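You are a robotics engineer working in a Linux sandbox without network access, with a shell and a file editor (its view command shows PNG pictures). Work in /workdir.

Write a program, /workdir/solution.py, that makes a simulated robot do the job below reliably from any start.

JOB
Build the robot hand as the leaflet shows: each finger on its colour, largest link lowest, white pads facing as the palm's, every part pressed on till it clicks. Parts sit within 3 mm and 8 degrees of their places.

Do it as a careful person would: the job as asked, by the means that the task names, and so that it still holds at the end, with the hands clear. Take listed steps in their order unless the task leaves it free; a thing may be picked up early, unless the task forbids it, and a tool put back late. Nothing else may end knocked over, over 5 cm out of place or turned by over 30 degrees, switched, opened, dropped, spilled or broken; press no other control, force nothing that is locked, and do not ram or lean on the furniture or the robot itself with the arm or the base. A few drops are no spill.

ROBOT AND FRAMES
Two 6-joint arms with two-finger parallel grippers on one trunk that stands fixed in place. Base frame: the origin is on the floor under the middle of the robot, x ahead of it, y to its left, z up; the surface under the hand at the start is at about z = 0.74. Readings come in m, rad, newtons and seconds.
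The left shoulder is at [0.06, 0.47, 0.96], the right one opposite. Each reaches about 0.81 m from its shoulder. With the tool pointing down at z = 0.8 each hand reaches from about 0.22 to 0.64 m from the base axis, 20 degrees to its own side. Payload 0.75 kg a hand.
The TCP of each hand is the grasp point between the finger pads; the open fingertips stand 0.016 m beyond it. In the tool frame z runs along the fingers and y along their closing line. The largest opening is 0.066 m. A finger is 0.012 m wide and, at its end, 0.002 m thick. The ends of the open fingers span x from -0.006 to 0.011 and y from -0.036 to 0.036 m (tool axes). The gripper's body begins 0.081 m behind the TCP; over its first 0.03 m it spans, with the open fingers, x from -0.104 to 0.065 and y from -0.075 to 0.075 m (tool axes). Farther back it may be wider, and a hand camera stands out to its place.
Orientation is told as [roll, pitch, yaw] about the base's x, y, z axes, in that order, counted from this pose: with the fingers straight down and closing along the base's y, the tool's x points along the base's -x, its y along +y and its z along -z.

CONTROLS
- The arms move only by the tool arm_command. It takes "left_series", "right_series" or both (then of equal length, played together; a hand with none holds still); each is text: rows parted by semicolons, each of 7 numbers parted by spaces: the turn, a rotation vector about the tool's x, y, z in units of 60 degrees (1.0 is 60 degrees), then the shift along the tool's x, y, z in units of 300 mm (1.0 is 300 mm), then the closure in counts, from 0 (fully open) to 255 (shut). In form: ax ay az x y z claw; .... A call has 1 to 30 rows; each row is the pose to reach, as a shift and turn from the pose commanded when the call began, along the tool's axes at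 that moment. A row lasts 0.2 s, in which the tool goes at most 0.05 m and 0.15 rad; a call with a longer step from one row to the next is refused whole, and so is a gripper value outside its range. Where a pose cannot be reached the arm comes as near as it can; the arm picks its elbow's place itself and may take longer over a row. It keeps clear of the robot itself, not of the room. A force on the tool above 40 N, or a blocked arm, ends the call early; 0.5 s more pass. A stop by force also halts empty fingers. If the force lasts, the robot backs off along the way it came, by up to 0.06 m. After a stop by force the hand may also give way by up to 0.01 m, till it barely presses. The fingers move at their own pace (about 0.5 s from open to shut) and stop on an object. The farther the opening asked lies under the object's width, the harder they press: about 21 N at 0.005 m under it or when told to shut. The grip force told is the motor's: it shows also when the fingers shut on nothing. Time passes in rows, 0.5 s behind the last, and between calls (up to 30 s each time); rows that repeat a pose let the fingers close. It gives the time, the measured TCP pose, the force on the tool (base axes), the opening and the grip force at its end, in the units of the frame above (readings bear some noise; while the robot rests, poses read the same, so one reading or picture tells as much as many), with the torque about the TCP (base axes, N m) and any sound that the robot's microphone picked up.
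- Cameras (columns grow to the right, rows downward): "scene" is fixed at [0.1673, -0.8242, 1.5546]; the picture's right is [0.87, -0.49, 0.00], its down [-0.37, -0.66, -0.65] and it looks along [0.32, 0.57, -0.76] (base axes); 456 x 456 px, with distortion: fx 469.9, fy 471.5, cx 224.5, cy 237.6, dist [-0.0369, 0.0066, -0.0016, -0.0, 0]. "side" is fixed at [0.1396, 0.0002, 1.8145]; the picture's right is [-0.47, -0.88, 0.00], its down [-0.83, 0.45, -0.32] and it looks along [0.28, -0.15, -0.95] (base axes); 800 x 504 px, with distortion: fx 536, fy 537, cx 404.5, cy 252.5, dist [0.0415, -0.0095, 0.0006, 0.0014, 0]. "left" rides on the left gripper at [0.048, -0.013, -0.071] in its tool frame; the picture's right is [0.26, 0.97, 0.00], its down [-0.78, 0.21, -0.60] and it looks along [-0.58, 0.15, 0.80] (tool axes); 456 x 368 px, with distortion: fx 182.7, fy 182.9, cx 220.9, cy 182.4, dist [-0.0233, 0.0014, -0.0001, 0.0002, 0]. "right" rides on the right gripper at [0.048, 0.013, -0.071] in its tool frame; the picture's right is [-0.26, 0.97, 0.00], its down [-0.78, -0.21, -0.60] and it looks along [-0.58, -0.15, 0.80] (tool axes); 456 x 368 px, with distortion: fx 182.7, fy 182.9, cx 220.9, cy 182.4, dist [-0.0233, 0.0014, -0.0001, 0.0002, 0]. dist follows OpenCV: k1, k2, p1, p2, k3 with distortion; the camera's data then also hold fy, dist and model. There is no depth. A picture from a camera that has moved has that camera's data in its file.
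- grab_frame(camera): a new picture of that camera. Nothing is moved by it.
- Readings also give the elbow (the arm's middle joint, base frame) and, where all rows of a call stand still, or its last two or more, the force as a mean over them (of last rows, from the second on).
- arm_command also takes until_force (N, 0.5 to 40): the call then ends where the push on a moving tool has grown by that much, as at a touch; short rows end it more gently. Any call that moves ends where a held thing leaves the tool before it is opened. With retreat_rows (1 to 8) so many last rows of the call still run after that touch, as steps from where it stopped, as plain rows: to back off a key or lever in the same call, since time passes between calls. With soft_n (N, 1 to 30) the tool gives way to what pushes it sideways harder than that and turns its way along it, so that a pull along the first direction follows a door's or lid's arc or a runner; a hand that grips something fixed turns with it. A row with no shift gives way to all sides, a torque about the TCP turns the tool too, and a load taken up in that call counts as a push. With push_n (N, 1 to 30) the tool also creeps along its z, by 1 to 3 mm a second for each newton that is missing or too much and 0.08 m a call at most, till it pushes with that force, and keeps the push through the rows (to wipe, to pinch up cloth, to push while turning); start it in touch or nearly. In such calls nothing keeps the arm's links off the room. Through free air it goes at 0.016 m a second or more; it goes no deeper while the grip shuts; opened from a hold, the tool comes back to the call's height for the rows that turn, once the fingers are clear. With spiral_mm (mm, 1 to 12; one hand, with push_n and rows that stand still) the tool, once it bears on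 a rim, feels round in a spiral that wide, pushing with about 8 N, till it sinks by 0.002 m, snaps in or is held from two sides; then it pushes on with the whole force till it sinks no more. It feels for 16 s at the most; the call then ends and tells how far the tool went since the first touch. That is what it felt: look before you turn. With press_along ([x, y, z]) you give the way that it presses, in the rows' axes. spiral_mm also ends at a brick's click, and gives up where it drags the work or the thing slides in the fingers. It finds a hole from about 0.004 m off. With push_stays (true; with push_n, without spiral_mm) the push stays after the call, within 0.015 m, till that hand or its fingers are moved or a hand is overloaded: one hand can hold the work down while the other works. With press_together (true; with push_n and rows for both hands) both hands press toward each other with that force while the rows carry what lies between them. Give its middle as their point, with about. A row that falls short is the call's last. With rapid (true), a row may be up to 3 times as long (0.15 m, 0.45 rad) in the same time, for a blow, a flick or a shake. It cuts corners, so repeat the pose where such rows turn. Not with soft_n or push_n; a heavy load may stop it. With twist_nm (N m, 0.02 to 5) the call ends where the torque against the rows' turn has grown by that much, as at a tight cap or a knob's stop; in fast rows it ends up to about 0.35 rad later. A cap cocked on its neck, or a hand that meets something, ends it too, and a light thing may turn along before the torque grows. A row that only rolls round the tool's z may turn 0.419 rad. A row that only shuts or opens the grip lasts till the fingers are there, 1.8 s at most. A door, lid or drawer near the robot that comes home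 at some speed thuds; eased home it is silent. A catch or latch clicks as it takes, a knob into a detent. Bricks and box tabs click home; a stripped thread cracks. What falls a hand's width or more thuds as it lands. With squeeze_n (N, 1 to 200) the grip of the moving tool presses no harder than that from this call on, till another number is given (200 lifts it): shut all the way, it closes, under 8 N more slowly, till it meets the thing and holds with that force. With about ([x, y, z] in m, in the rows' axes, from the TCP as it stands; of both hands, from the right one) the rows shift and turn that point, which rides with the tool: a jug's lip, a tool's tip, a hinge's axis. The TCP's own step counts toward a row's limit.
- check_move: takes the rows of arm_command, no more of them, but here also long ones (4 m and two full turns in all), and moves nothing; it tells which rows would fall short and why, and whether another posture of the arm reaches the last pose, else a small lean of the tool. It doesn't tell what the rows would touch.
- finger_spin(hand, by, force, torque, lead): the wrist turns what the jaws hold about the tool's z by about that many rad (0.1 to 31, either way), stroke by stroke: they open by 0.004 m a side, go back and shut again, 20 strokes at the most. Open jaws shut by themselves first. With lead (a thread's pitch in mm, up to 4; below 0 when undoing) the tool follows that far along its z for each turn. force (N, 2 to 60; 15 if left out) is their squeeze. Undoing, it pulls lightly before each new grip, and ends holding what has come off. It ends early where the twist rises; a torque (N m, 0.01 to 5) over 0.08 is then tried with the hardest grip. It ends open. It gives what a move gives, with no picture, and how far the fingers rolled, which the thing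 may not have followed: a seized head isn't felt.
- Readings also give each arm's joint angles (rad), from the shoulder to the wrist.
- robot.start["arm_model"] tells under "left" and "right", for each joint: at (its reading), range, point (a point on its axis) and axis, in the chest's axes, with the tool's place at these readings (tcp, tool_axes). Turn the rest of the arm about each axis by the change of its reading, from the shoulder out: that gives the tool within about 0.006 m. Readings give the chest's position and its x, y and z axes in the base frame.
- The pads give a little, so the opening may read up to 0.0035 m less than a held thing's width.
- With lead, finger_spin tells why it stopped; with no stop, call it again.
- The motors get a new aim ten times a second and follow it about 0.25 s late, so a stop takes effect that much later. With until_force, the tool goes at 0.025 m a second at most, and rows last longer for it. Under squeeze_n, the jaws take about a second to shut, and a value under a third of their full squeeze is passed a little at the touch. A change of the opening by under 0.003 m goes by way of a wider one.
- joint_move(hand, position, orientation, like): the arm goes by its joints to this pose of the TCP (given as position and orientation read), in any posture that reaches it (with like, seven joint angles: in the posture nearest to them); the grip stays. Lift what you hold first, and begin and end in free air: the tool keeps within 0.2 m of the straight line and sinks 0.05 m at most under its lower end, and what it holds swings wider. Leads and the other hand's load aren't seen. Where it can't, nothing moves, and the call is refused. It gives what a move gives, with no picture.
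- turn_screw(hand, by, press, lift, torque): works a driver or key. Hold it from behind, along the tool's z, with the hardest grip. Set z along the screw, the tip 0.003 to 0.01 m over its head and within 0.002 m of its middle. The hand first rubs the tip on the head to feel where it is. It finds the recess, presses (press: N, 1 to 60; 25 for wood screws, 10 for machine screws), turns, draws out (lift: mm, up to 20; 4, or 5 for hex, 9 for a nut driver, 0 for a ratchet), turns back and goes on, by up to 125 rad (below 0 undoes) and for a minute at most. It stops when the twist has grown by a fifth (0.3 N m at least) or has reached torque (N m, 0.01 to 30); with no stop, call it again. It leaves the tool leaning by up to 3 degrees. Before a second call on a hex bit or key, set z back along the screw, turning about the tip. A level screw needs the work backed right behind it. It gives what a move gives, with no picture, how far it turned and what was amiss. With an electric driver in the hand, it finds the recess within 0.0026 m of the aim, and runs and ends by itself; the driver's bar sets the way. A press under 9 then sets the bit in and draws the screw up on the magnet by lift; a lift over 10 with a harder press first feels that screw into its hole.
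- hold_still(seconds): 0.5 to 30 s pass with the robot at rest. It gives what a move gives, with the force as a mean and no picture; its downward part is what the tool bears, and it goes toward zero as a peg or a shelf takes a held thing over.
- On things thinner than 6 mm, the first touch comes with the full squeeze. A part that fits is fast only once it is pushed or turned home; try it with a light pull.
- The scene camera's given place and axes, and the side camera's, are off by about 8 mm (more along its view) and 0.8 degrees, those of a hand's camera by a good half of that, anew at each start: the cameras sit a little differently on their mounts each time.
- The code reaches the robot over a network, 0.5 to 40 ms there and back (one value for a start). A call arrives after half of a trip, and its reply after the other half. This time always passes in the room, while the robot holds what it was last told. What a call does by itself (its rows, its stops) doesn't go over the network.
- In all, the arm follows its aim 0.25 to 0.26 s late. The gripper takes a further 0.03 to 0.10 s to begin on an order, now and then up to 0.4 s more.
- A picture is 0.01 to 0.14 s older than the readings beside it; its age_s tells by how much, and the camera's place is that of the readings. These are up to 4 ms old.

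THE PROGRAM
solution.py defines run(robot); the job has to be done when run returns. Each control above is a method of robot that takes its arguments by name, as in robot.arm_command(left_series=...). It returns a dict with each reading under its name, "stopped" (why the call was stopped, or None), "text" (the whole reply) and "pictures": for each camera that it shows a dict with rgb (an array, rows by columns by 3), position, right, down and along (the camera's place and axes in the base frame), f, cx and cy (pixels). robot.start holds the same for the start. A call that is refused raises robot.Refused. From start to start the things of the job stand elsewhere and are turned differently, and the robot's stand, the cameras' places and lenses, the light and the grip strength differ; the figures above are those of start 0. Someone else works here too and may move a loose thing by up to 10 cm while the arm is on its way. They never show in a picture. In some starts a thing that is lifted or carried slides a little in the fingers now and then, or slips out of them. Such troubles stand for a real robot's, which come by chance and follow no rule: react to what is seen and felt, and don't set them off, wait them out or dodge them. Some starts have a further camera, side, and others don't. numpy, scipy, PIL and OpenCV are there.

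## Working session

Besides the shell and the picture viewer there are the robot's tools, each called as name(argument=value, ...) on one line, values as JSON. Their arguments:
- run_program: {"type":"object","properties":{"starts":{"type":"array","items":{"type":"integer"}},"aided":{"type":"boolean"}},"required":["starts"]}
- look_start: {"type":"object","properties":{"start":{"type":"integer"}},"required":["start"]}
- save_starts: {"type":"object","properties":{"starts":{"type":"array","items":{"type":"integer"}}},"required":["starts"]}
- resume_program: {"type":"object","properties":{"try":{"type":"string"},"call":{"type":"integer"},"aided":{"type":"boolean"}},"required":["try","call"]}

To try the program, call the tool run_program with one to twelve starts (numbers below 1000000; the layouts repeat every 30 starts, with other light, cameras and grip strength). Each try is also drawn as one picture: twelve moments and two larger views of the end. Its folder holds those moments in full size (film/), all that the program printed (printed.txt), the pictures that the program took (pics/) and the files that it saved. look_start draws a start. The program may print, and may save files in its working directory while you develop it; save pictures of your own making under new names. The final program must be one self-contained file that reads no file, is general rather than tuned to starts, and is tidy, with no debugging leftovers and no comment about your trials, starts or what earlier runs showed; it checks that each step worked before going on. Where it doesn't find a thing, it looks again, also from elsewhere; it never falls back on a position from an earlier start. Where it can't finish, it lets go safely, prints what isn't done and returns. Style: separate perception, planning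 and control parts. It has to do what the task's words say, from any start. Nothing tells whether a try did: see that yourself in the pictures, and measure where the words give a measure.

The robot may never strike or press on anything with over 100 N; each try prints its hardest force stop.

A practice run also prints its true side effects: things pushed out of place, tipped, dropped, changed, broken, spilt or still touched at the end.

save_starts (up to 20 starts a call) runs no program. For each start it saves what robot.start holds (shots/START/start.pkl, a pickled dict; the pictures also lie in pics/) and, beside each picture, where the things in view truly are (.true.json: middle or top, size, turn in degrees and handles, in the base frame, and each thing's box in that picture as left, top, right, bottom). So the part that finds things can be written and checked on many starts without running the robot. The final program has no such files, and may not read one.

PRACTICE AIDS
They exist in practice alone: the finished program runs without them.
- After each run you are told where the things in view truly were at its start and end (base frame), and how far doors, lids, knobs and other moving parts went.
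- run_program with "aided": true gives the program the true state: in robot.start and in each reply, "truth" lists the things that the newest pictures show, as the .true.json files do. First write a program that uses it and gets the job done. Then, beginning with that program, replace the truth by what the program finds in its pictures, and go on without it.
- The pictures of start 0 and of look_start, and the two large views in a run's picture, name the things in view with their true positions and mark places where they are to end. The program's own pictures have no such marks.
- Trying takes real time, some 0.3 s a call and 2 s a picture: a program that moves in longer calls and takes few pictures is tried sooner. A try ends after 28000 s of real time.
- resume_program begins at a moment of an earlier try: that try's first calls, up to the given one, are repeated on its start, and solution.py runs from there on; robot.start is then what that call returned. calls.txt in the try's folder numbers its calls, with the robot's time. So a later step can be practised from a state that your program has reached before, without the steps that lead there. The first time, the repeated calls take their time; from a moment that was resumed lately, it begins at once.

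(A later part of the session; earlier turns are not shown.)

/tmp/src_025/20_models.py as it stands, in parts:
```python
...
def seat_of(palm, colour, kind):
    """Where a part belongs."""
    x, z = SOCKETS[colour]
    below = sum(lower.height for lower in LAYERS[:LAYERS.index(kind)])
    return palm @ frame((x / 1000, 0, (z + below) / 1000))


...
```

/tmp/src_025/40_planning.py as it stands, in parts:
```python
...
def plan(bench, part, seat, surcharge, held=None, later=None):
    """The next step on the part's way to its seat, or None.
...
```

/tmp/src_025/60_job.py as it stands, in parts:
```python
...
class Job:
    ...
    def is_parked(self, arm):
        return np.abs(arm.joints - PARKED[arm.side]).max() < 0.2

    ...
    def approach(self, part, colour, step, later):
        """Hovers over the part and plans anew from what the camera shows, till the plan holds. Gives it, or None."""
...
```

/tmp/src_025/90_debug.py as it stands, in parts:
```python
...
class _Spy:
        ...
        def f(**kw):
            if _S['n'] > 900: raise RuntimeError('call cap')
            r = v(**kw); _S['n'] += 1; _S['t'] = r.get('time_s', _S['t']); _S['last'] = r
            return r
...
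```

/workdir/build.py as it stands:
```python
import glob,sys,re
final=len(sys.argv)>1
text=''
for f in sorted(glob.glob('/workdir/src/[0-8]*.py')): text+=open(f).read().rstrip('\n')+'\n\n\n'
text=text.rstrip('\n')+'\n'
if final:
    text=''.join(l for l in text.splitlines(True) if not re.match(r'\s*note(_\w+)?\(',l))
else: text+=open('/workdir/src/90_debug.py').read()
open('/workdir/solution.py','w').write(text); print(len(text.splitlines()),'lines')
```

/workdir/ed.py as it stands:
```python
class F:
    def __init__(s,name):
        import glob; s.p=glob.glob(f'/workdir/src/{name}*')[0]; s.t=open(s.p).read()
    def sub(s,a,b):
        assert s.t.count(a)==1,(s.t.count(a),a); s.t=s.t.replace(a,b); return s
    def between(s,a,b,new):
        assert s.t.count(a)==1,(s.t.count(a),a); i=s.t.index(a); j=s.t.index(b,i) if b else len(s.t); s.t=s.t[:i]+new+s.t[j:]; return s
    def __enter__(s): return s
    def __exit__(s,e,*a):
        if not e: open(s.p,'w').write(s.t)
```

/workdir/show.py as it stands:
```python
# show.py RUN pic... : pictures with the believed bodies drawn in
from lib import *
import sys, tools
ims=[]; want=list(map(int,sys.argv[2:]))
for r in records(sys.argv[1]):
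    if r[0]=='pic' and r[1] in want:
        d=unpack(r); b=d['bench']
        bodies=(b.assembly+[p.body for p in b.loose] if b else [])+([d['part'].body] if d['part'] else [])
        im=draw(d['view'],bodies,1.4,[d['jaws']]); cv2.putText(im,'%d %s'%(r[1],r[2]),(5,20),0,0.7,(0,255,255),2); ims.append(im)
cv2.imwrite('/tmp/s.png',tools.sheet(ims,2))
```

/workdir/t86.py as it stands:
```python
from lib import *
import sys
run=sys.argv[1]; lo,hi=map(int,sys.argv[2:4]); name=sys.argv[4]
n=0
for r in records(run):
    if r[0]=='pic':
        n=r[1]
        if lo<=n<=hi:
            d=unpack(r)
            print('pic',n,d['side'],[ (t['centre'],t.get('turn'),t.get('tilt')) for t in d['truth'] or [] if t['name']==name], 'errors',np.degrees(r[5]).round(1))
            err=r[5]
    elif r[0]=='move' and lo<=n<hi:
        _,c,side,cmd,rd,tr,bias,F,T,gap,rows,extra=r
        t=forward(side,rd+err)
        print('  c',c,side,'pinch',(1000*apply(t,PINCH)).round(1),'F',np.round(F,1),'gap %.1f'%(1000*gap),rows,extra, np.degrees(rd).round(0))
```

View /workdir/runs/025_start324/film.png

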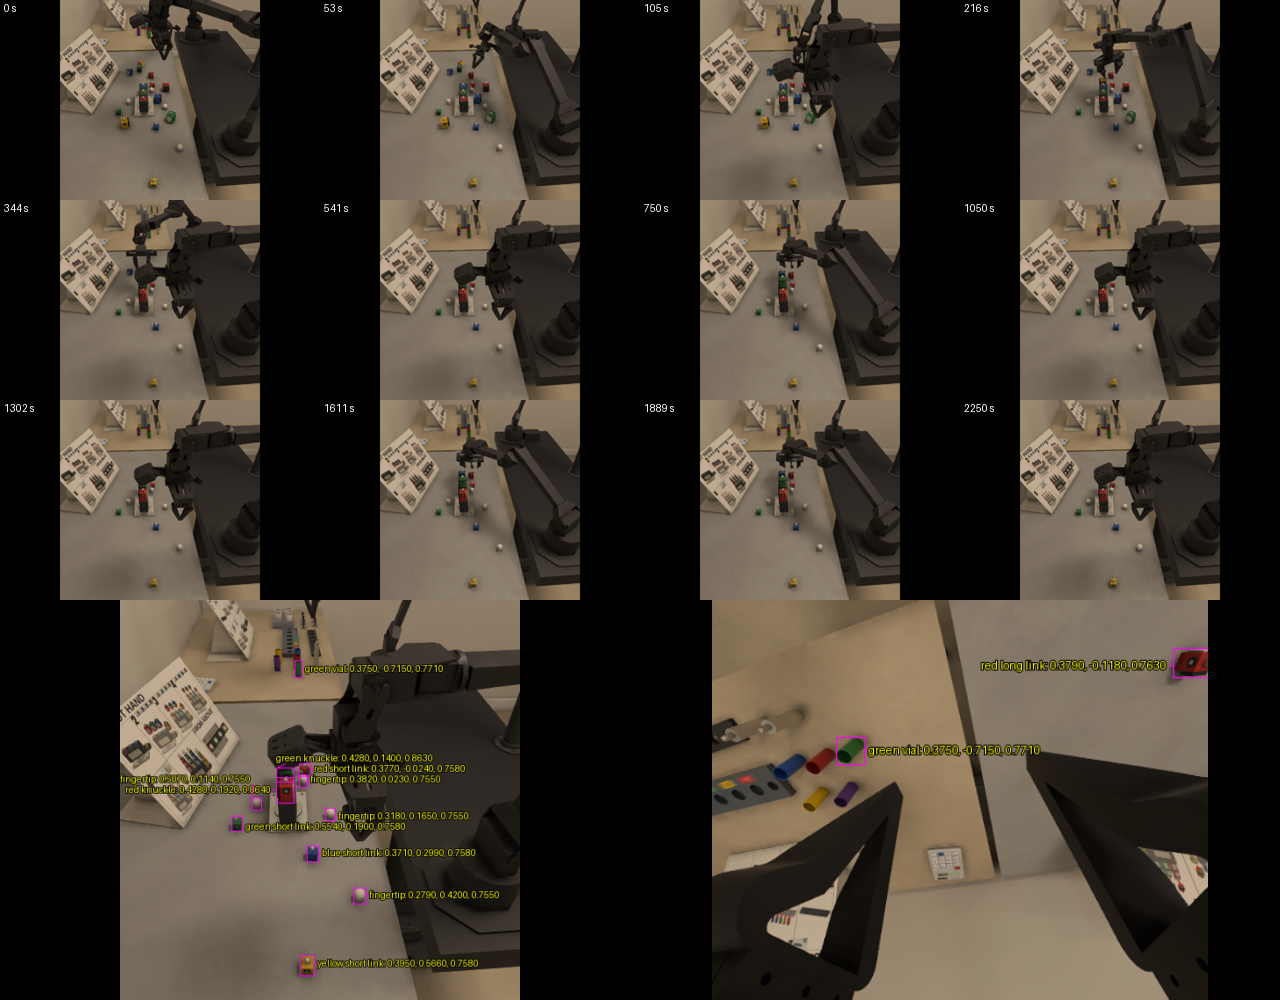

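```bash
cd /workdir; awk '$2>487' runs/025_start324/log.txt | cut -c1-200 | head -14; grep BENCH runs/025_start324/log.txt | cut -c1-700; grep calibrated runs/025_start324/log.txt;  OMP_NUM_THREADS=1 python show.py 025_start324 43 44 45 46
```

```text
 875 487.2 c216 p42    flatten [ 0.6  0.3 -0.6] [-0.3 -0.2  0.1] F [-0.4  1.4 14.2]
 907 502.1 c222 p43 examine red long link [   0.  -316.5 -186.4 -347.8] [  0.  -71.4 -35.9 -49.2] [98.8 47.3 90.2 49.7]
 920 510.6 c225 p44 examine red long link [   0.  -134.1 -126.7 -168. ] [  0.  -50.8 -38.1 -84.1] [88.9 42.4 81.2 37.9]
 932 520.9 c228 p45 examine red long link [   0.  -146.9 -126.6 -126.9] [  0.  -69.8 -35.5 -47.8] [97.  49.8 88.7 51.3]
 944 529.5 c231 p46 examine red long link [   0.  -133.7 -118.5 -165.1] [  0.  -51.9 -40.2 -89.1] [83.5 52.  78.3 30.5]
 971 543.9 c234 p47 examine red long link [   0.  -149.4 -127.1 -129.9] [  0.  -70.3 -36.3 -48.7] [97.3 50.2 89.  51.5]
 981 552.2 c237 p48 examine red long link [   0.  -130.5 -118.8 -155. ] [  0.  -51.1 -39.5 -85.3] [87.9 44.6 81.8 28.7]
 992 561.4 c240 p49 examine red long link [   0.  -145.7 -122.4 -123.6] [  0.  -71.3 -36.1 -49.2] [98.2 50.2 90.6 51.8]
1001 569.7 c243 p50 examine red long link [   0.  -122.9 -112.2 -151.2] [  0.  -49.5 -38.2 -85.4] [89.  45.5 81.7 48. ]
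1019 582.4 c246 p51 examine red long link [   0.  -149.4 -117.2 -123.9] [  0.  -72.4 -35.5 -48.9] [96.7 52.  89.7 51.3]
1028 590.7 c249 p52 examine red long link [   0.  -131.4 -118.1 -156.2] [  0.  -51.5 -40.4 -91.9] [89.6 47.2 82.1 45. ]
1038 600.1 c252 p53 examine red long link [   0.  -147.8 -128.5 -127.3] [  0.  -70.6 -36.  -48.5] [97.9 51.7 89.5 53.2]
1047 608.6 c255 p54 examine red long link [   0.  -134.2 -121.2 -169.7] [  0.  -50.7 -39.8 -86.1] [89.3 52.2 83.3 31.1]
1076 622.3 c258 p55 examine red long link [   0.  -143.2 -117.7 -119.1] [  0.  -70.8 -35.9 -47.7] [98.2 48.6 90.8 51.1]
 369 174.1 c57 p24 BENCH survey leaflet (array([644.6, -25.6]), -16) yellow knuckle [520. 269.] w14; blue knuckle [356. 106.] w16; blue long link [ 513. -174.] w8; red long link [ 380. -122.] w19; green long link [ 455. -197.] w6; yellow long link [ 444. -258.] w4; red short link [380. -27.] w13; green short link [560. 183.] w16; fingertip [323. 162.] w14; fingertip [386.  20.] w10; fingertip [512. 109.] w14; red knuckle [304.  14.] w15; blue short link [376. 295.] w16; green knuckle [303. 245.] w7; fingertip [288. 418.] w10; yellow short link [407. 564.] w8
 588 318.7 c131 p32 BENCH knuckle leaflet (array([644.6, -25.6]), -16) blue long link [ 513. -174.] w8; red long link [ 380. -122.] w19; green long link [ 455. -197.] w6; yellow long link [ 444. -258.] w4; red short link [380. -29.] w17; green short link [560. 182.] w17; fingertip [325. 164.] w14; fingertip [386.  18.] w15; fingertip [512. 109.] w14; blue short link [376. 295.] w16; fingertip [288. 418.] w10; yellow short link [407. 564.] w8
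 166 118.6 c42 p17 calibrated l n7 med 0.7 max 1.2 [-0.6  0.1 -0.4 -0.3 -2.  -1.8] r n8 med 0.8 max 1.3 [-0.4  0.2 -0.5 -0.8  1.2  1.8] [430.1 134.6 740.6]
 170 118.6 c42 p17 calibrated l n9 med 0.9 max 2.7 [-0.6  0.  -0.4 -0.3 -2.  -1.8] r n8 med 0.8 max 1.3 [-0.3  0.2 -0.5 -0.8  1.2  1.8] [429.6 134.9 740.6]
 588 318.7 c131 p32 calibrated l n13 med 0.8 max 2.9 [-0.6  0.  -0.4 -0.3 -2.  -1.8] r n8 med 0.8 max 1.3 [-0.3  0.2 -0.5 -0.8  1.2  1.8] [429.8 134.8 740.7]
```

View /tmp/s.png

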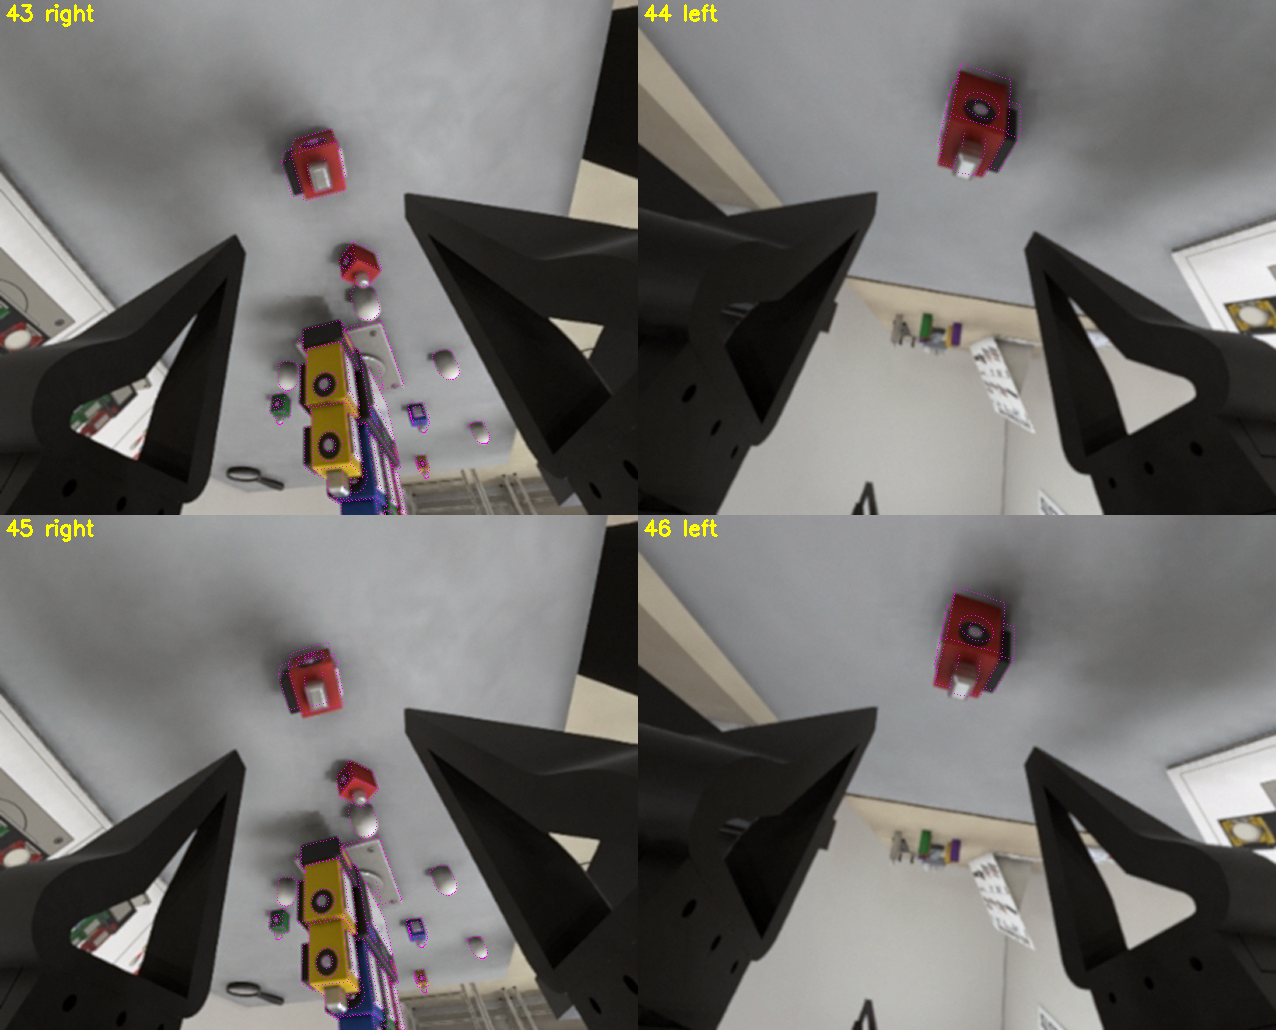

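```bash
cd /workdir; cat > /tmp/e.py <<'E'
from ed import F
with F('60') as f:
    f.between('    def plan(self, part', '    def approach(', '''    def plan(self, part, colour, later=None, held=None, keep=None, firmness=0):
        """The part's next step, or None. The grasp to keep is favoured; the others cost more by the firmness."""
        def surcharge(grasp):
            change = -0.6 if grasp is keep else firmness
            return self.setbacks[grasp.way] + 0.2 * self.is_parked(self.arms[grasp.side]) + change

        return plan(self.bench, part, seat_of(self.bench.palm, colour, part.kind), surcharge, held, later)

''')
    f.sub('''        for _ in range(4):
            arm = self.arms[step.grasp.side]
            posture = backward''', '''        for changes in range(5):
            arm = self.arms[step.grasp.side]
            posture = backward''')
    f.sub('step = self.plan(part, colour, later, keep=step.grasp)', 'step = self.plan(part, colour, later, keep=step.grasp, firmness=changes ** 2)')
    f.sub('''                return step
        return None

    def pick''', '''                return step
        self.setbacks[step.grasp.way] += 1
        return None

    def pick''')
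E
python /tmp/e.py; for r in runs/025_*; do echo $r $(grep -c "retry" $r/log.txt) $(grep -c MISHAP $r/log.txt) $(grep -c "   round" $r/log.txt) $(grep -c " room " $r/log.txt) $(grep END $r/log.txt); done; for r in 025_start309 025_start323 025_start325 025_start327; do echo == $r; grep -E "STEP|MISHAP|replanned|room|doubt|gone|END|studied" runs/$r/log.txt | grep -vE "final cost -?[01]" | cut -c1-150; done
```

```text
runs/025_start309 0 1 0 0 1924 1196.9 c490 p95 END cpu 297
runs/025_start323 5 1 4 1 2409 1393.1 c597 p100 END cpu 465
runs/025_start324 2 0 0 0 2962 2250.2 c748 p218 END cpu 559
runs/025_start325 1 1 0 0 1923 1145.5 c517 p80 END cpu 293
runs/025_start326 0 1 0 0 1815 1028.7 c479 p92 END cpu 280
runs/025_start327 2 0 0 0 2097 1142.0 c470 p88 END cpu 418
runs/025_start328 1 1 0 0 1677 918.9 c430 p77 END cpu 261
runs/025_start329 0 0 1 2 1877 1057.5 c484 p77 END cpu 293
runs/025_start333 0 0 1 1 1884 1084.7 c496 p79 END cpu 287
runs/025_start335 0 0 0 1 1569 884.0 c420 p69 END cpu 212
runs/025_start339 0 0 0 1 1618 924.2 c433 p66 END cpu 221
runs/025_start341 0 1 0 1 1611 938.9 c450 p69 END cpu 224
== 025_start309
 347 176.3 c56 p23 STEP yellow knuckle left relay cost 3.4 face 90 tilt -30 h 27 [647.5 240.5 768.9]  upright [  0. -90. -90. -90.]
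 713 446.8 c210 p40 MISHAP the jaws did not meet the part's width
 749 453.6 c215 p41 gone red long link [ 366.8 -456.5  762.8] 16.14
 815 475.1 c219 p43 studied red long link [ 355.7 -556.   763.3] True [  0.  -80.  -67.4 -80. ]
 985 589.2 c267 p51 STEP blue short link left relay cost 5.2 face -90 tilt 42 h 14 [622.4  17.5 757.2]  upright [  0.  -65.8 -50.2 -64.6]
1451 847.2 c381 p65 STEP fingertip left final cost 2.6 face 0 tilt -52 h 16 [463.1   6.5 754.9]  upright [0. 0. 0. 0.]
1805 1117.0 c458 p88 doubt fingertip False False 0.44
1818 1126.5 c462 p90 studied fingertip [373.6 123.  754.6] True [0. 0. 0. 0.]
1924 1196.9 c490 p95 END cpu 297
== 025_start323
 448 245.7 c95 p30 STEP blue knuckle right relay cost 5.3 face 90 tilt 30 h 27 [499.2 -63.7 767. ]  upright [  0.  -90.  -71.7 -90. ]
 454 254.5 c99 p30 MISHAP the jaws did not meet the part's width
 499 260.1 c104 p31 gone blue knuckle [499.2 -63.7 767. ] 13.76
 567 297.1 c110 p33 studied blue knuckle [529.6 -88.1 759.4] False [0. 0. 0. 0.]
 568 297.1 c110 p33 room blue knuckle [529.6 -88.1 759.4] inf 9.52
 629 321.0 c112 p34 STEP blue knuckle right relay cost 11.1 face -104 tilt -90 h 31 [528.8 -87.8 757.7] ASKEW [0.95, -0.24, -0.21] LYING [0. 0. 0. 0.]
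 691 346.5 c119 p35 replanned (False, np.float64(4.034345936494378))
 836 386.5 c130 p38 studied blue knuckle [ 351.4 -279.4  759.1] False [0. 0. 0. 0.]
 886 413.4 c132 p39 STEP blue knuckle right relay cost 5.0 face -90 tilt -42 h 27 [ 349.4 -280.1  759.4]  LYING [0. 0. 0. 0.]
1150 619.0 c239 p51 STEP green long link right relay cost 2.7 face -180 tilt -0 h 21 [ 484.4 -165.   762.8]  upright [  0.  -90.  -79.1 -90. ]
1782 968.5 c421 p71 replanned (False, np.float64(4.552675631918136))
2275 1295.3 c561 p95 STEP fingertip right final cost 2.0 face 90 tilt -15 h 12 [429.  -10.5 957.8]  upright [0. 0. 0. 0.]
2409 1393.1 c597 p100 END cpu 465
== 025_start325
 358 169.1 c57 p22 STEP yellow knuckle left relay cost 4.1 face 90 tilt -30 h 27 [663.1 119.5 768.1]  upright [  0. -90. -90. -90.]
 363 175.4 c60 p22 MISHAP the jaws came down on something
 427 194.7 c68 p24 studied yellow knuckle [664.9 118.4 768. ] True [  0. -80. -80. -80.]
 458 215.2 c71 p25 STEP yellow knuckle left relay cost 4.6 face 90 tilt -42 h 27 [663.2 119.3 769. ]  upright [  0. -90. -90. -90.]
 581 317.1 c124 p31 STEP green knuckle left relay cost 3.6 face 90 tilt -15 h 27 [603.  293.6 767.5]  upright [  0. -90. -90. -90.]
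 728 393.8 c157 p35 STEP red knuckle right relay cost 4.2 face -90 tilt 30 h 27 [ 420.4 -125.4  768.8]  upright [  0.  -90.  -86.6 -90. ]
1100 654.6 c286 p48 STEP yellow short link left relay cost 2.7 face 90 tilt -0 h 14 [517.5 221.3 756.7]  upright [  0.  -64.7 -57.9 -55.1]
1174 715.2 c322 p52 doubt blue short link False True 0.95
1207 722.4 c326 p54 studied blue short link [361.5 430.5 756.1] True [  0.  -35.3 -33.1 -37. ]
1220 731.2 c328 p55 STEP blue short link left relay cost 3.4 face 0 tilt -0 h 14 [363.2 429.1 757. ]  upright [  0.  -42.4 -32.7 -59.1]
1390 815.2 c364 p60 STEP green short link right relay cost 5.1 face -180 tilt 15 h 14 [ 583.9 -139.4  757.5]  upright [  0.  -63.1 -35.8 -58.2]
1923 1145.5 c517 p80 END cpu 293
== 025_start327
 684 318.2 c128 p41 studied blue long link [ 326.1 -309.8  763.6] True [  0. -80. -47. -80.]
 846 414.6 c156 p45 replanned (True, np.float64(0.15771543429449275))
 912 444.0 c171 p47 doubt yellow long link False True 0.98
 964 465.2 c175 p49 studied yellow long link [388.2 -50.4 763. ] True [  0.  -80.  -33.  -70.4]
1205 623.9 c246 p58 studied fingertip [ 506.4 -196.9  755.3] True [0. 0. 0. 0.]
1250 639.9 c248 p59 STEP red long link right relay cost 3.4 face 90 tilt 15 h 21 [481.2 -37.8 762.6]  upright [  0.  -90.  -71.5 -90. ]
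1269 654.7 c255 p60 replanned (False, np.float64(3.2652420201185914))
1373 713.8 c283 p64 doubt yellow short link False True 0.94
1416 724.5 c287 p66 studied yellow short link [219.4 320.5 755.3] True [  0.  -35.  -21.6 -17.2]
1557 790.1 c309 p70 STEP blue short link left relay cost 3.4 face 0 tilt 15 h 19 [220.4 192.2 757.5]  upright [  0.  -68.  -44.8 -67.2]
1733 899.4 c365 p76 STEP red short link right final cost 2.2 face -180 tilt -42 h 19 [ 347.9 -182.5  758.3]  upright [  0.  -75.6 -50.1 -69. ]
2097 1142.0 c470 p88 END cpu 418
```

```bash
cd /workdir; OMP_NUM_THREADS=1 python t86.py 025_start323 29 31 "blue knuckle" | cut -c1-200; OMP_NUM_THREADS=1 python t86.py 025_start325 22 26 "yellow knuckle" | cut -c1-200; awk '$2>940' runs/025_start323/log.txt | grep -E "STEP|lean|round|pressed|retry|replanned|flatten" | cut -c1-170
```

```text
pic 29 left [([0.495, -0.064, 0.768], None, 0)] errors [-0.4  0.1 -0.2  1.8 -0.4  0.2]
  c 84 left pinch [432.1 -68.6 844.1] F [ 7.4 -7.2 -2.4] gap 37.9 2 [] [-49.  53.  50. -26.  56.  52.]
  c 85 left pinch [431.8 -68.1 833. ] F [-1.8  1.4  0. ] gap 37.9 7 [] [-49.  54.  50. -27.  55.  52.]
  c 86 left pinch [431.8 -68.3 826.1] F [-1.4  4.1  6. ] gap 37.9 3 [] [-49.  54.  51. -27.  54.  52.]
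  c 87 left pinch [431.9 -68.  823.3] F [-4.8  1.2  7.2] gap 37.9 5 [] [-49.  54.  51. -27.  54.  53.]
  c 88 left pinch [431.5 -67.9 818.9] F [ 5.6 -2.5 13.2] gap 37.9 8 ['heard: snap'] [-49.  54.  52. -28.  53.  54.]
  c 89 left pinch [431.8 -68.1 818.7] F [-1.3  0.7 15.5] gap 37.9 7 [] [-49.  54.  52. -28.  53.  54.]
  c 90 left pinch [431.8 -68.1 818.8] F [ 1.4 -0.5  3.3] gap 37.9 3 [] [-49.  55.  51. -28.  53.  54.]
  c 91 left pinch [432.3 -68.3 819.2] F [ 1.7 -1.  -0.2] gap 51.0 2 [] [-49.  54.  52. -28.  53.  54.]
  c 92 left pinch [432.4 -69.9 860. ] F [-0.7  0.2 -3. ] gap 51.0 4 [] [-49.  52.  49. -27.  57.  51.]
  c 93 left pinch [ 328.   499.  1045.4] F [3.5 0.9 0.6] gap 51.0 16 [] [  7. -17. 108.  -2.  89.   6.]
  c 94 right pinch [495.7 -54.6 850.9] F [-6.3 -4.1 -0.4] gap 66.2 14 [] [32. 58. 41. 32. 82. 90.]
pic 30 right [([0.495, -0.064, 0.768], None, 0)] errors [ 0.7  0.3 -0.5 -1.8 -1.1  0.3]
  c 96 right pinch [500.3 -64.2 800.7] F [ 7.2  4.3 -1.5] gap 47.9 4 [] [32. 55. 54. 34. 68. 91.]
  c 97 right pinch [498.8 -62.9 789.4] F [0.9 0.2 1.2] gap 47.9 7 [] [32. 55. 56. 34. 66. 91.]
  c 98 right pinch [498.3 -57.8 765.5] F [-6.1 -3.2  1.4] gap 47.9 7 [] [32. 59. 54. 35. 65. 89.]
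  c 99 right pinch [498.1 -57.6 765.6] F [-2.4 -1.1  1.4] gap 0.0 2 [] [32. 59. 54. 35. 65. 89.]
  c 100 right pinch [498.4 -57.2 765.7] F [-1.5 -1.7  0.7] gap 33.1 2 [] [32. 59. 54. 35. 65. 89.]
  c 101 right pinch [499.3 -57.1 803.8] F [-0.2  0.1 -2. ] gap 33.1 5 [] [32. 55. 53. 34. 69. 91.]
  c 103 right pinch [ 492.8 -149.2  821. ] F [ 4.4  1.1 -2.1] gap 66.1 6 [] [18. 41. 91. 71. 57. 56.]
pic 31 right [([0.524, -0.089, 0.759], None, 90)] errors [ 0.7  0.3 -0.5 -1.8 -1.1  0.3]
pic 22 left [([0.661, 0.114, 0.768], None, 0)] errors [ 1.3 -0.  -0.1 -1.6  1.8 -1. ]
  c 58 left pinch [661.9 124.3 796. ] F [ 2.7 -0.4  1.3] gap 48.2 3 [] [-31.  64.  37.   2.  48.  -0.]
  c 59 left pinch [659.6 121.4 790.4] F [ 1.9 -1.3  1.5] gap 48.2 3 [] [-32.  64.  38.   2.  47.  -0.]
  c 60 left pinch [664.8 117.1 774.1] F [ 1.2 -0.4  1. ] gap 48.2 7 [] [-32.  66.  37.   2.  44.  -0.]
  c 61 left pinch [664.6 117.1 773.7] F [ 1.4 -0.9  0.7] gap 48.2 2 [] [-32.  66.  37.   2.  44.  -0.]
  c 62 left pinch [665.6 115.4 818.4] F [ 3.8 -2.1 -1.5] gap 48.2 5 [] [-32.  63.  35.   2.  49.  -0.]
  c 64 left pinch [637.1 120.9 832.8] F [ 0.1 -0.4  0.2] gap 65.9 10 [] [-36.  50.  60.  21.  34.  26.]
pic 23 left [([0.661, 0.114, 0.768], None, 0)] errors [ 1.3 -0.  -0.1 -1.6  1.8 -1. ]
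  c 66 left pinch [ 327.8  498.  1045.5] F [ 2.8 -0.4  1. ] gap 65.9 15 [] [  5. -17. 108.   2.  87.   7.]
  c 67 right pinch [571.3  29.1 863.9] F [-3.3 -3.3 -0.2] gap 66.1 16 [] [43. 52. 53.  4. 28. -2.]
pic 24 right [([0.661, 0.114, 0.768], None, 0)] errors [ 0.6  0.2 -0.4 -1.2 -0.9 -1.2]
  c 69 right pinch [ 324.5 -500.8 1043. ] F [3.9 0.2 0.4] gap 66.1 16 [] [ -7. -18. 109.   1.  89.  -5.]
  c 70 left pinch [665.7 107.1 825.6] F [-4.5  2.3  1.1] gap 65.9 15 [] [-32.  54.  58.   4.  25.  -2.]
pic 25 left [([0.661, 0.114, 0.768], None, 0)] errors [ 1.3 -0.  -0.1 -1.6  1.8 -1. ]
  c 72 left pinch [661.8 124.2 799.7] F [1.  0.6 1.1] gap 47.9 3 [] [-31.  55.  60.   4.  22.  -1.]
  c 73 left pinch [662.3 119.8 794. ] F [-3.8  3.2  1.4] gap 47.9 4 [] [-32.  56.  59.   4.  21.  -1.]
  c 74 left pinch [661.5 120.5 767.1] F [-3.   1.4  0.7] gap 47.9 6 [] [-32.  59.  58.   4.  19.  -2.]
  c 75 left pinch [661.6 120.4 767.1] F [-3.1  1.9  2.3] gap 34.1 2 [] [-32.  59.  59.   4.  19.  -2.]
  c 76 left pinch [659.4 121.4 842.9] F [ 2.5 -1.1 -3. ] gap 34.1 6 [] [-32.  51.  59.   4.  28.  -2.]
  c 77 left pinch [345.5 -38.  813.2] F [ 1.  -0.7  1.6] gap 34.1 15 [] [-75.  48.  70.  50.  58. -98.]
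pic 26 left [([0.345, -0.037, 0.815], None, 0)] errors [ 1.3 -0.  -0.1 -1.6  1.8 -1. ]
1749 953.9 c414 p70 retry -4.00 [ 2.9 -0.1 -4. ]
1782 968.5 c421 p71 replanned (False, np.float64(4.552675631918136))
1869 1014.8 c434 p75 lean red [0.3 0.5] az-113 [0.7 1.6] 35 az-141 [0.7 0.7] 47 az-87 [ 0.1 -0.1] 23
1869 1014.8 c434 p75 lean green [-0.1  0.2] az-120 [0.2 0.8] 65 az-156 [-0.3  0.1] 69 az-86 [-0.1 -0. ] 50
1869 1014.8 c434 p75 lean blue [ 0.1 -0.5] az-134 [0.3 0. ] 103 az-175 [-0.2 -0.7] 99 az-85 [ 0.2 -0.5] 123
1869 1014.8 c434 p75 lean yellow [3.4 0.8] az-162 [3.2 0.6] 90 az164 [3.6 0.8] 74 az-81 [3.4 0.9] 82
1869 1014.8 c434 p75 STEP yellow short link right final cost 0.5 face -180 tilt -15 h 14 [427.  -67.  893.2]  upright [  0.  -36.8 -23.  -65.5]
1878 1026.1 c438 p76    round [ 0.6 -0.4  0.9] [-0.1 -0.  -0.2] F [1.  0.3 1.7]
1885 1030.6 c441 p76    pressed [ 1.7 -0.5  0.1] [ 0.2 -0.6 -0. ] F [-1.   1.1  7.5]
1892 1034.4 c443 p76    pressed [-0.  -1.3 -0.8] [-0.2 -0.2  0.4] F [ 5.4  4.5 21.9]
1900 1038.6 c445 p76    pressed [ 0.3 -1.2 -0.9] [-0.3 -0.1  0.2] F [ 0.1  1.9 18.8]
1946 1065.6 c454 p79 lean red [0.1 0.6] az-114 [0.2 1.2] 47 az-143 [0.2 0.5] 66 az-87 [ 0.1 -0.1] 20
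1946 1065.6 c454 p79 lean green [-0.3  0.2] az-121 [-0.1  1.1] 65 az-158 [0.1 0.2] 67 az-86 [-0.1 -0.2] 48
1946 1065.6 c454 p79 lean blue [ 0.4 -0.2] az-135 [ 1.  -0.2] 109 az-177 [ 0.7 -0. ] 100 az-85 [0.  1.1] 118
1946 1065.6 c454 p79 lean yellow [1.2 0.8] az-163 [ 0.7 10.7] 4 az162 [ 0.5 -0.6] 13 az-80 [ 1.8 -1.3] 69
1957 1077.4 c456 p80 STEP fingertip right final cost 0.9 face 90 tilt -15 h 16 [310.9   0.4 754.3]  upright [0. 0. 0. 0.]
1995 1101.7 c470 p81    flatten [-0.2  2.5 -1.7] [ 0.7 -0.2 -0. ] F [ 0.  -0.1 13.2]
2022 1124.8 c484 p86 STEP fingertip left final cost 0.8 face 0 tilt -30 h 16 [313.  121.2 754.8]  upright [0. 0. 0. 0.]
2058 1150.4 c498 p87    flatten [-0.  -0.7  0.9] [-0.8 -0.6 -0.2] F [-3.6  4.4 11.9]
2069 1158.3 c503 p88 STEP fingertip left final cost 0.5 face 0 tilt -15 h 12 [403.7 187.  754.7]  upright [0. 0. 0. 0.]
2111 1186.6 c517 p89    flatten [ 1.4 -2.3  0.6] [-0.8 -0.3 -0.1] F [ 1.  -2.  15.8]
2122 1194.6 c522 p90 STEP fingertip left final cost -0.0 face 0 tilt -0 h 12 [452.9 419.9 754.8]  upright [0. 0. 0. 0.]
2166 1220.7 c536 p91    flatten [ 2.8 -0.2 -1.7] [-0.9 -0.9 -0.1] F [ 0.6 -1.5 18. ]
2224 1256.1 c546 p94 lean red [3.2 2.8] az-119 [2.3 2.2] 50 az-142 [1.3 1.6] 82 az-88 [ 5.2 -1.3] 27
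2224 1256.1 c546 p94 lean green [1.2 0.5] az-124 [0.9 0.5] 59 az-157 [0.2 0. ] 98 az-87 [ 3.1 -0.2] 14
2224 1256.1 c546 p94 lean blue [-1.9 -0.4] az-131 [-1.3  0.6] 83 az-176 [-1.2 -0.6] 122 az-86 [-2.   0.2] 106
2224 1256.1 c546 p94 lean yellow [ 2.2 -0.3] az-142 [ 2.  -0.6] 103 az164 [ 3.1 -0.5] 106 az-83 [2.  0.2] 73
2224 1256.1 c546 p94 STEP fingertip left final cost 0.7 face 0 tilt -15 h 12 [428.9  93.5 957.8]  upright [0. 0. 0. 0.]
2245 1278.3 c551 p95    round [ 0.7  0.8 -1. ] [ 0.  -0.2  0.5] F [ 0.7 -0.8  2.4]
2252 1282.9 c554 p95    pressed [ 2.   4.3 -0.6] [-0.  -0.1  0.2] F [ 2.6 -2.6 13.1]
2259 1286.7 c556 p95    pressed [ 1.9  3.2 -0.7] [0.5 0.2 0.3] F [ 1.7 -0.6 22.3]
2268 1291.4 c558 p95    pressed [ 2.2  2.8 -0.7] [ 0.6 -0.   0.5] F [ 2.1 -2.2 25. ]
2275 1295.3 c561 p95 STEP fingertip right final cost 2.0 face 90 tilt -15 h 12 [429.  -10.5 957.8]  upright [0. 0. 0. 0.]
2295 1313.0 c568 p96    round [ 0.4 -0.1  0.7] [-0.2 -0.2  0.1] F [5.2 6.7 0.6]
2302 1317.5 c571 p96    pressed [-1.9 -0.8 -0.2] [-0.2  0.3  0. ] F [ 3.   1.9 20.4]
2310 1321.8 c573 p96    pressed [-1.3  0.3 -0.8] [-0.5  0.5  0.3] F [ 3.5  2.1 23.7]
2319 1326.0 c575 p96    pressed [-0.   1.3 -0.7] [-0.2  0.3  0.3] F [ 1.2  2.4 22.8]
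2324 1329.8 c578 p96 STEP fingertip right final cost 1.0 face -90 tilt 15 h 12 [429.  -66.2 915.3]  upright [0. 0. 0. 0.]
2339 1342.7 c582 p97    round [ 0.1 -0.2  1. ] [-0.1 -0.2  0.1] F [0.6 1.4 2.3]
2347 1347.1 c585 p97    pressed [ 1.3 -1.2 -0.8] [ 0.1 -0.3 -0.2] F [ 0.2 -0.2  7.7]
2354 1350.8 c587 p97    pressed [-0.3 -0.7 -1.6] [-0.3  0.2 -0.1] F [ 5.7  3.  24. ]
2406 1386.7 c596 p100 lean red [0.1 1.8] az-140 [-0.1  1.8] 72 az-140 [0.4 2. ] 70 az-88 [ 0.4 -1.6] 24
2406 1386.7 c596 p100 lean green [ 0.6 -0.4] az-153 [ 0.9 -0.3] 110 az-153 [ 0.8 -0.3] 110 az-87 [-0.1  0.2] 11
2406 1386.7 c596 p100 lean blue [-0.  1.] az-169 [0.2 1. ] 110 az-169 [0.2 1. ] 112 az-86 [-0.1  1.2] 119
2406 1386.7 c596 p100 lean yellow [-0.4 -0.5] az172 [-1.1 -0.4] 104 az172 [-1.2 -0.5] 112 az-83 [-0.1 -1. ] 56
```

```bash
cd /workdir && python build.py && wc -l src/*.py solution.py && ls runs | tail -5 && awk 'length>120' src/[1-6]*.py | head
```

```text
2310 lines
   154 src/10_geometry.py
   195 src/20_models.py
   570 src/30_perception.py
   115 src/35_bench.py
   437 src/40_planning.py
   205 src/50_control.py
   559 src/60_job.py
    67 src/90_debug.py
  2310 solution.py
  4612 total
025_start329
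025_start333
025_start335
025_start339
025_start341
```

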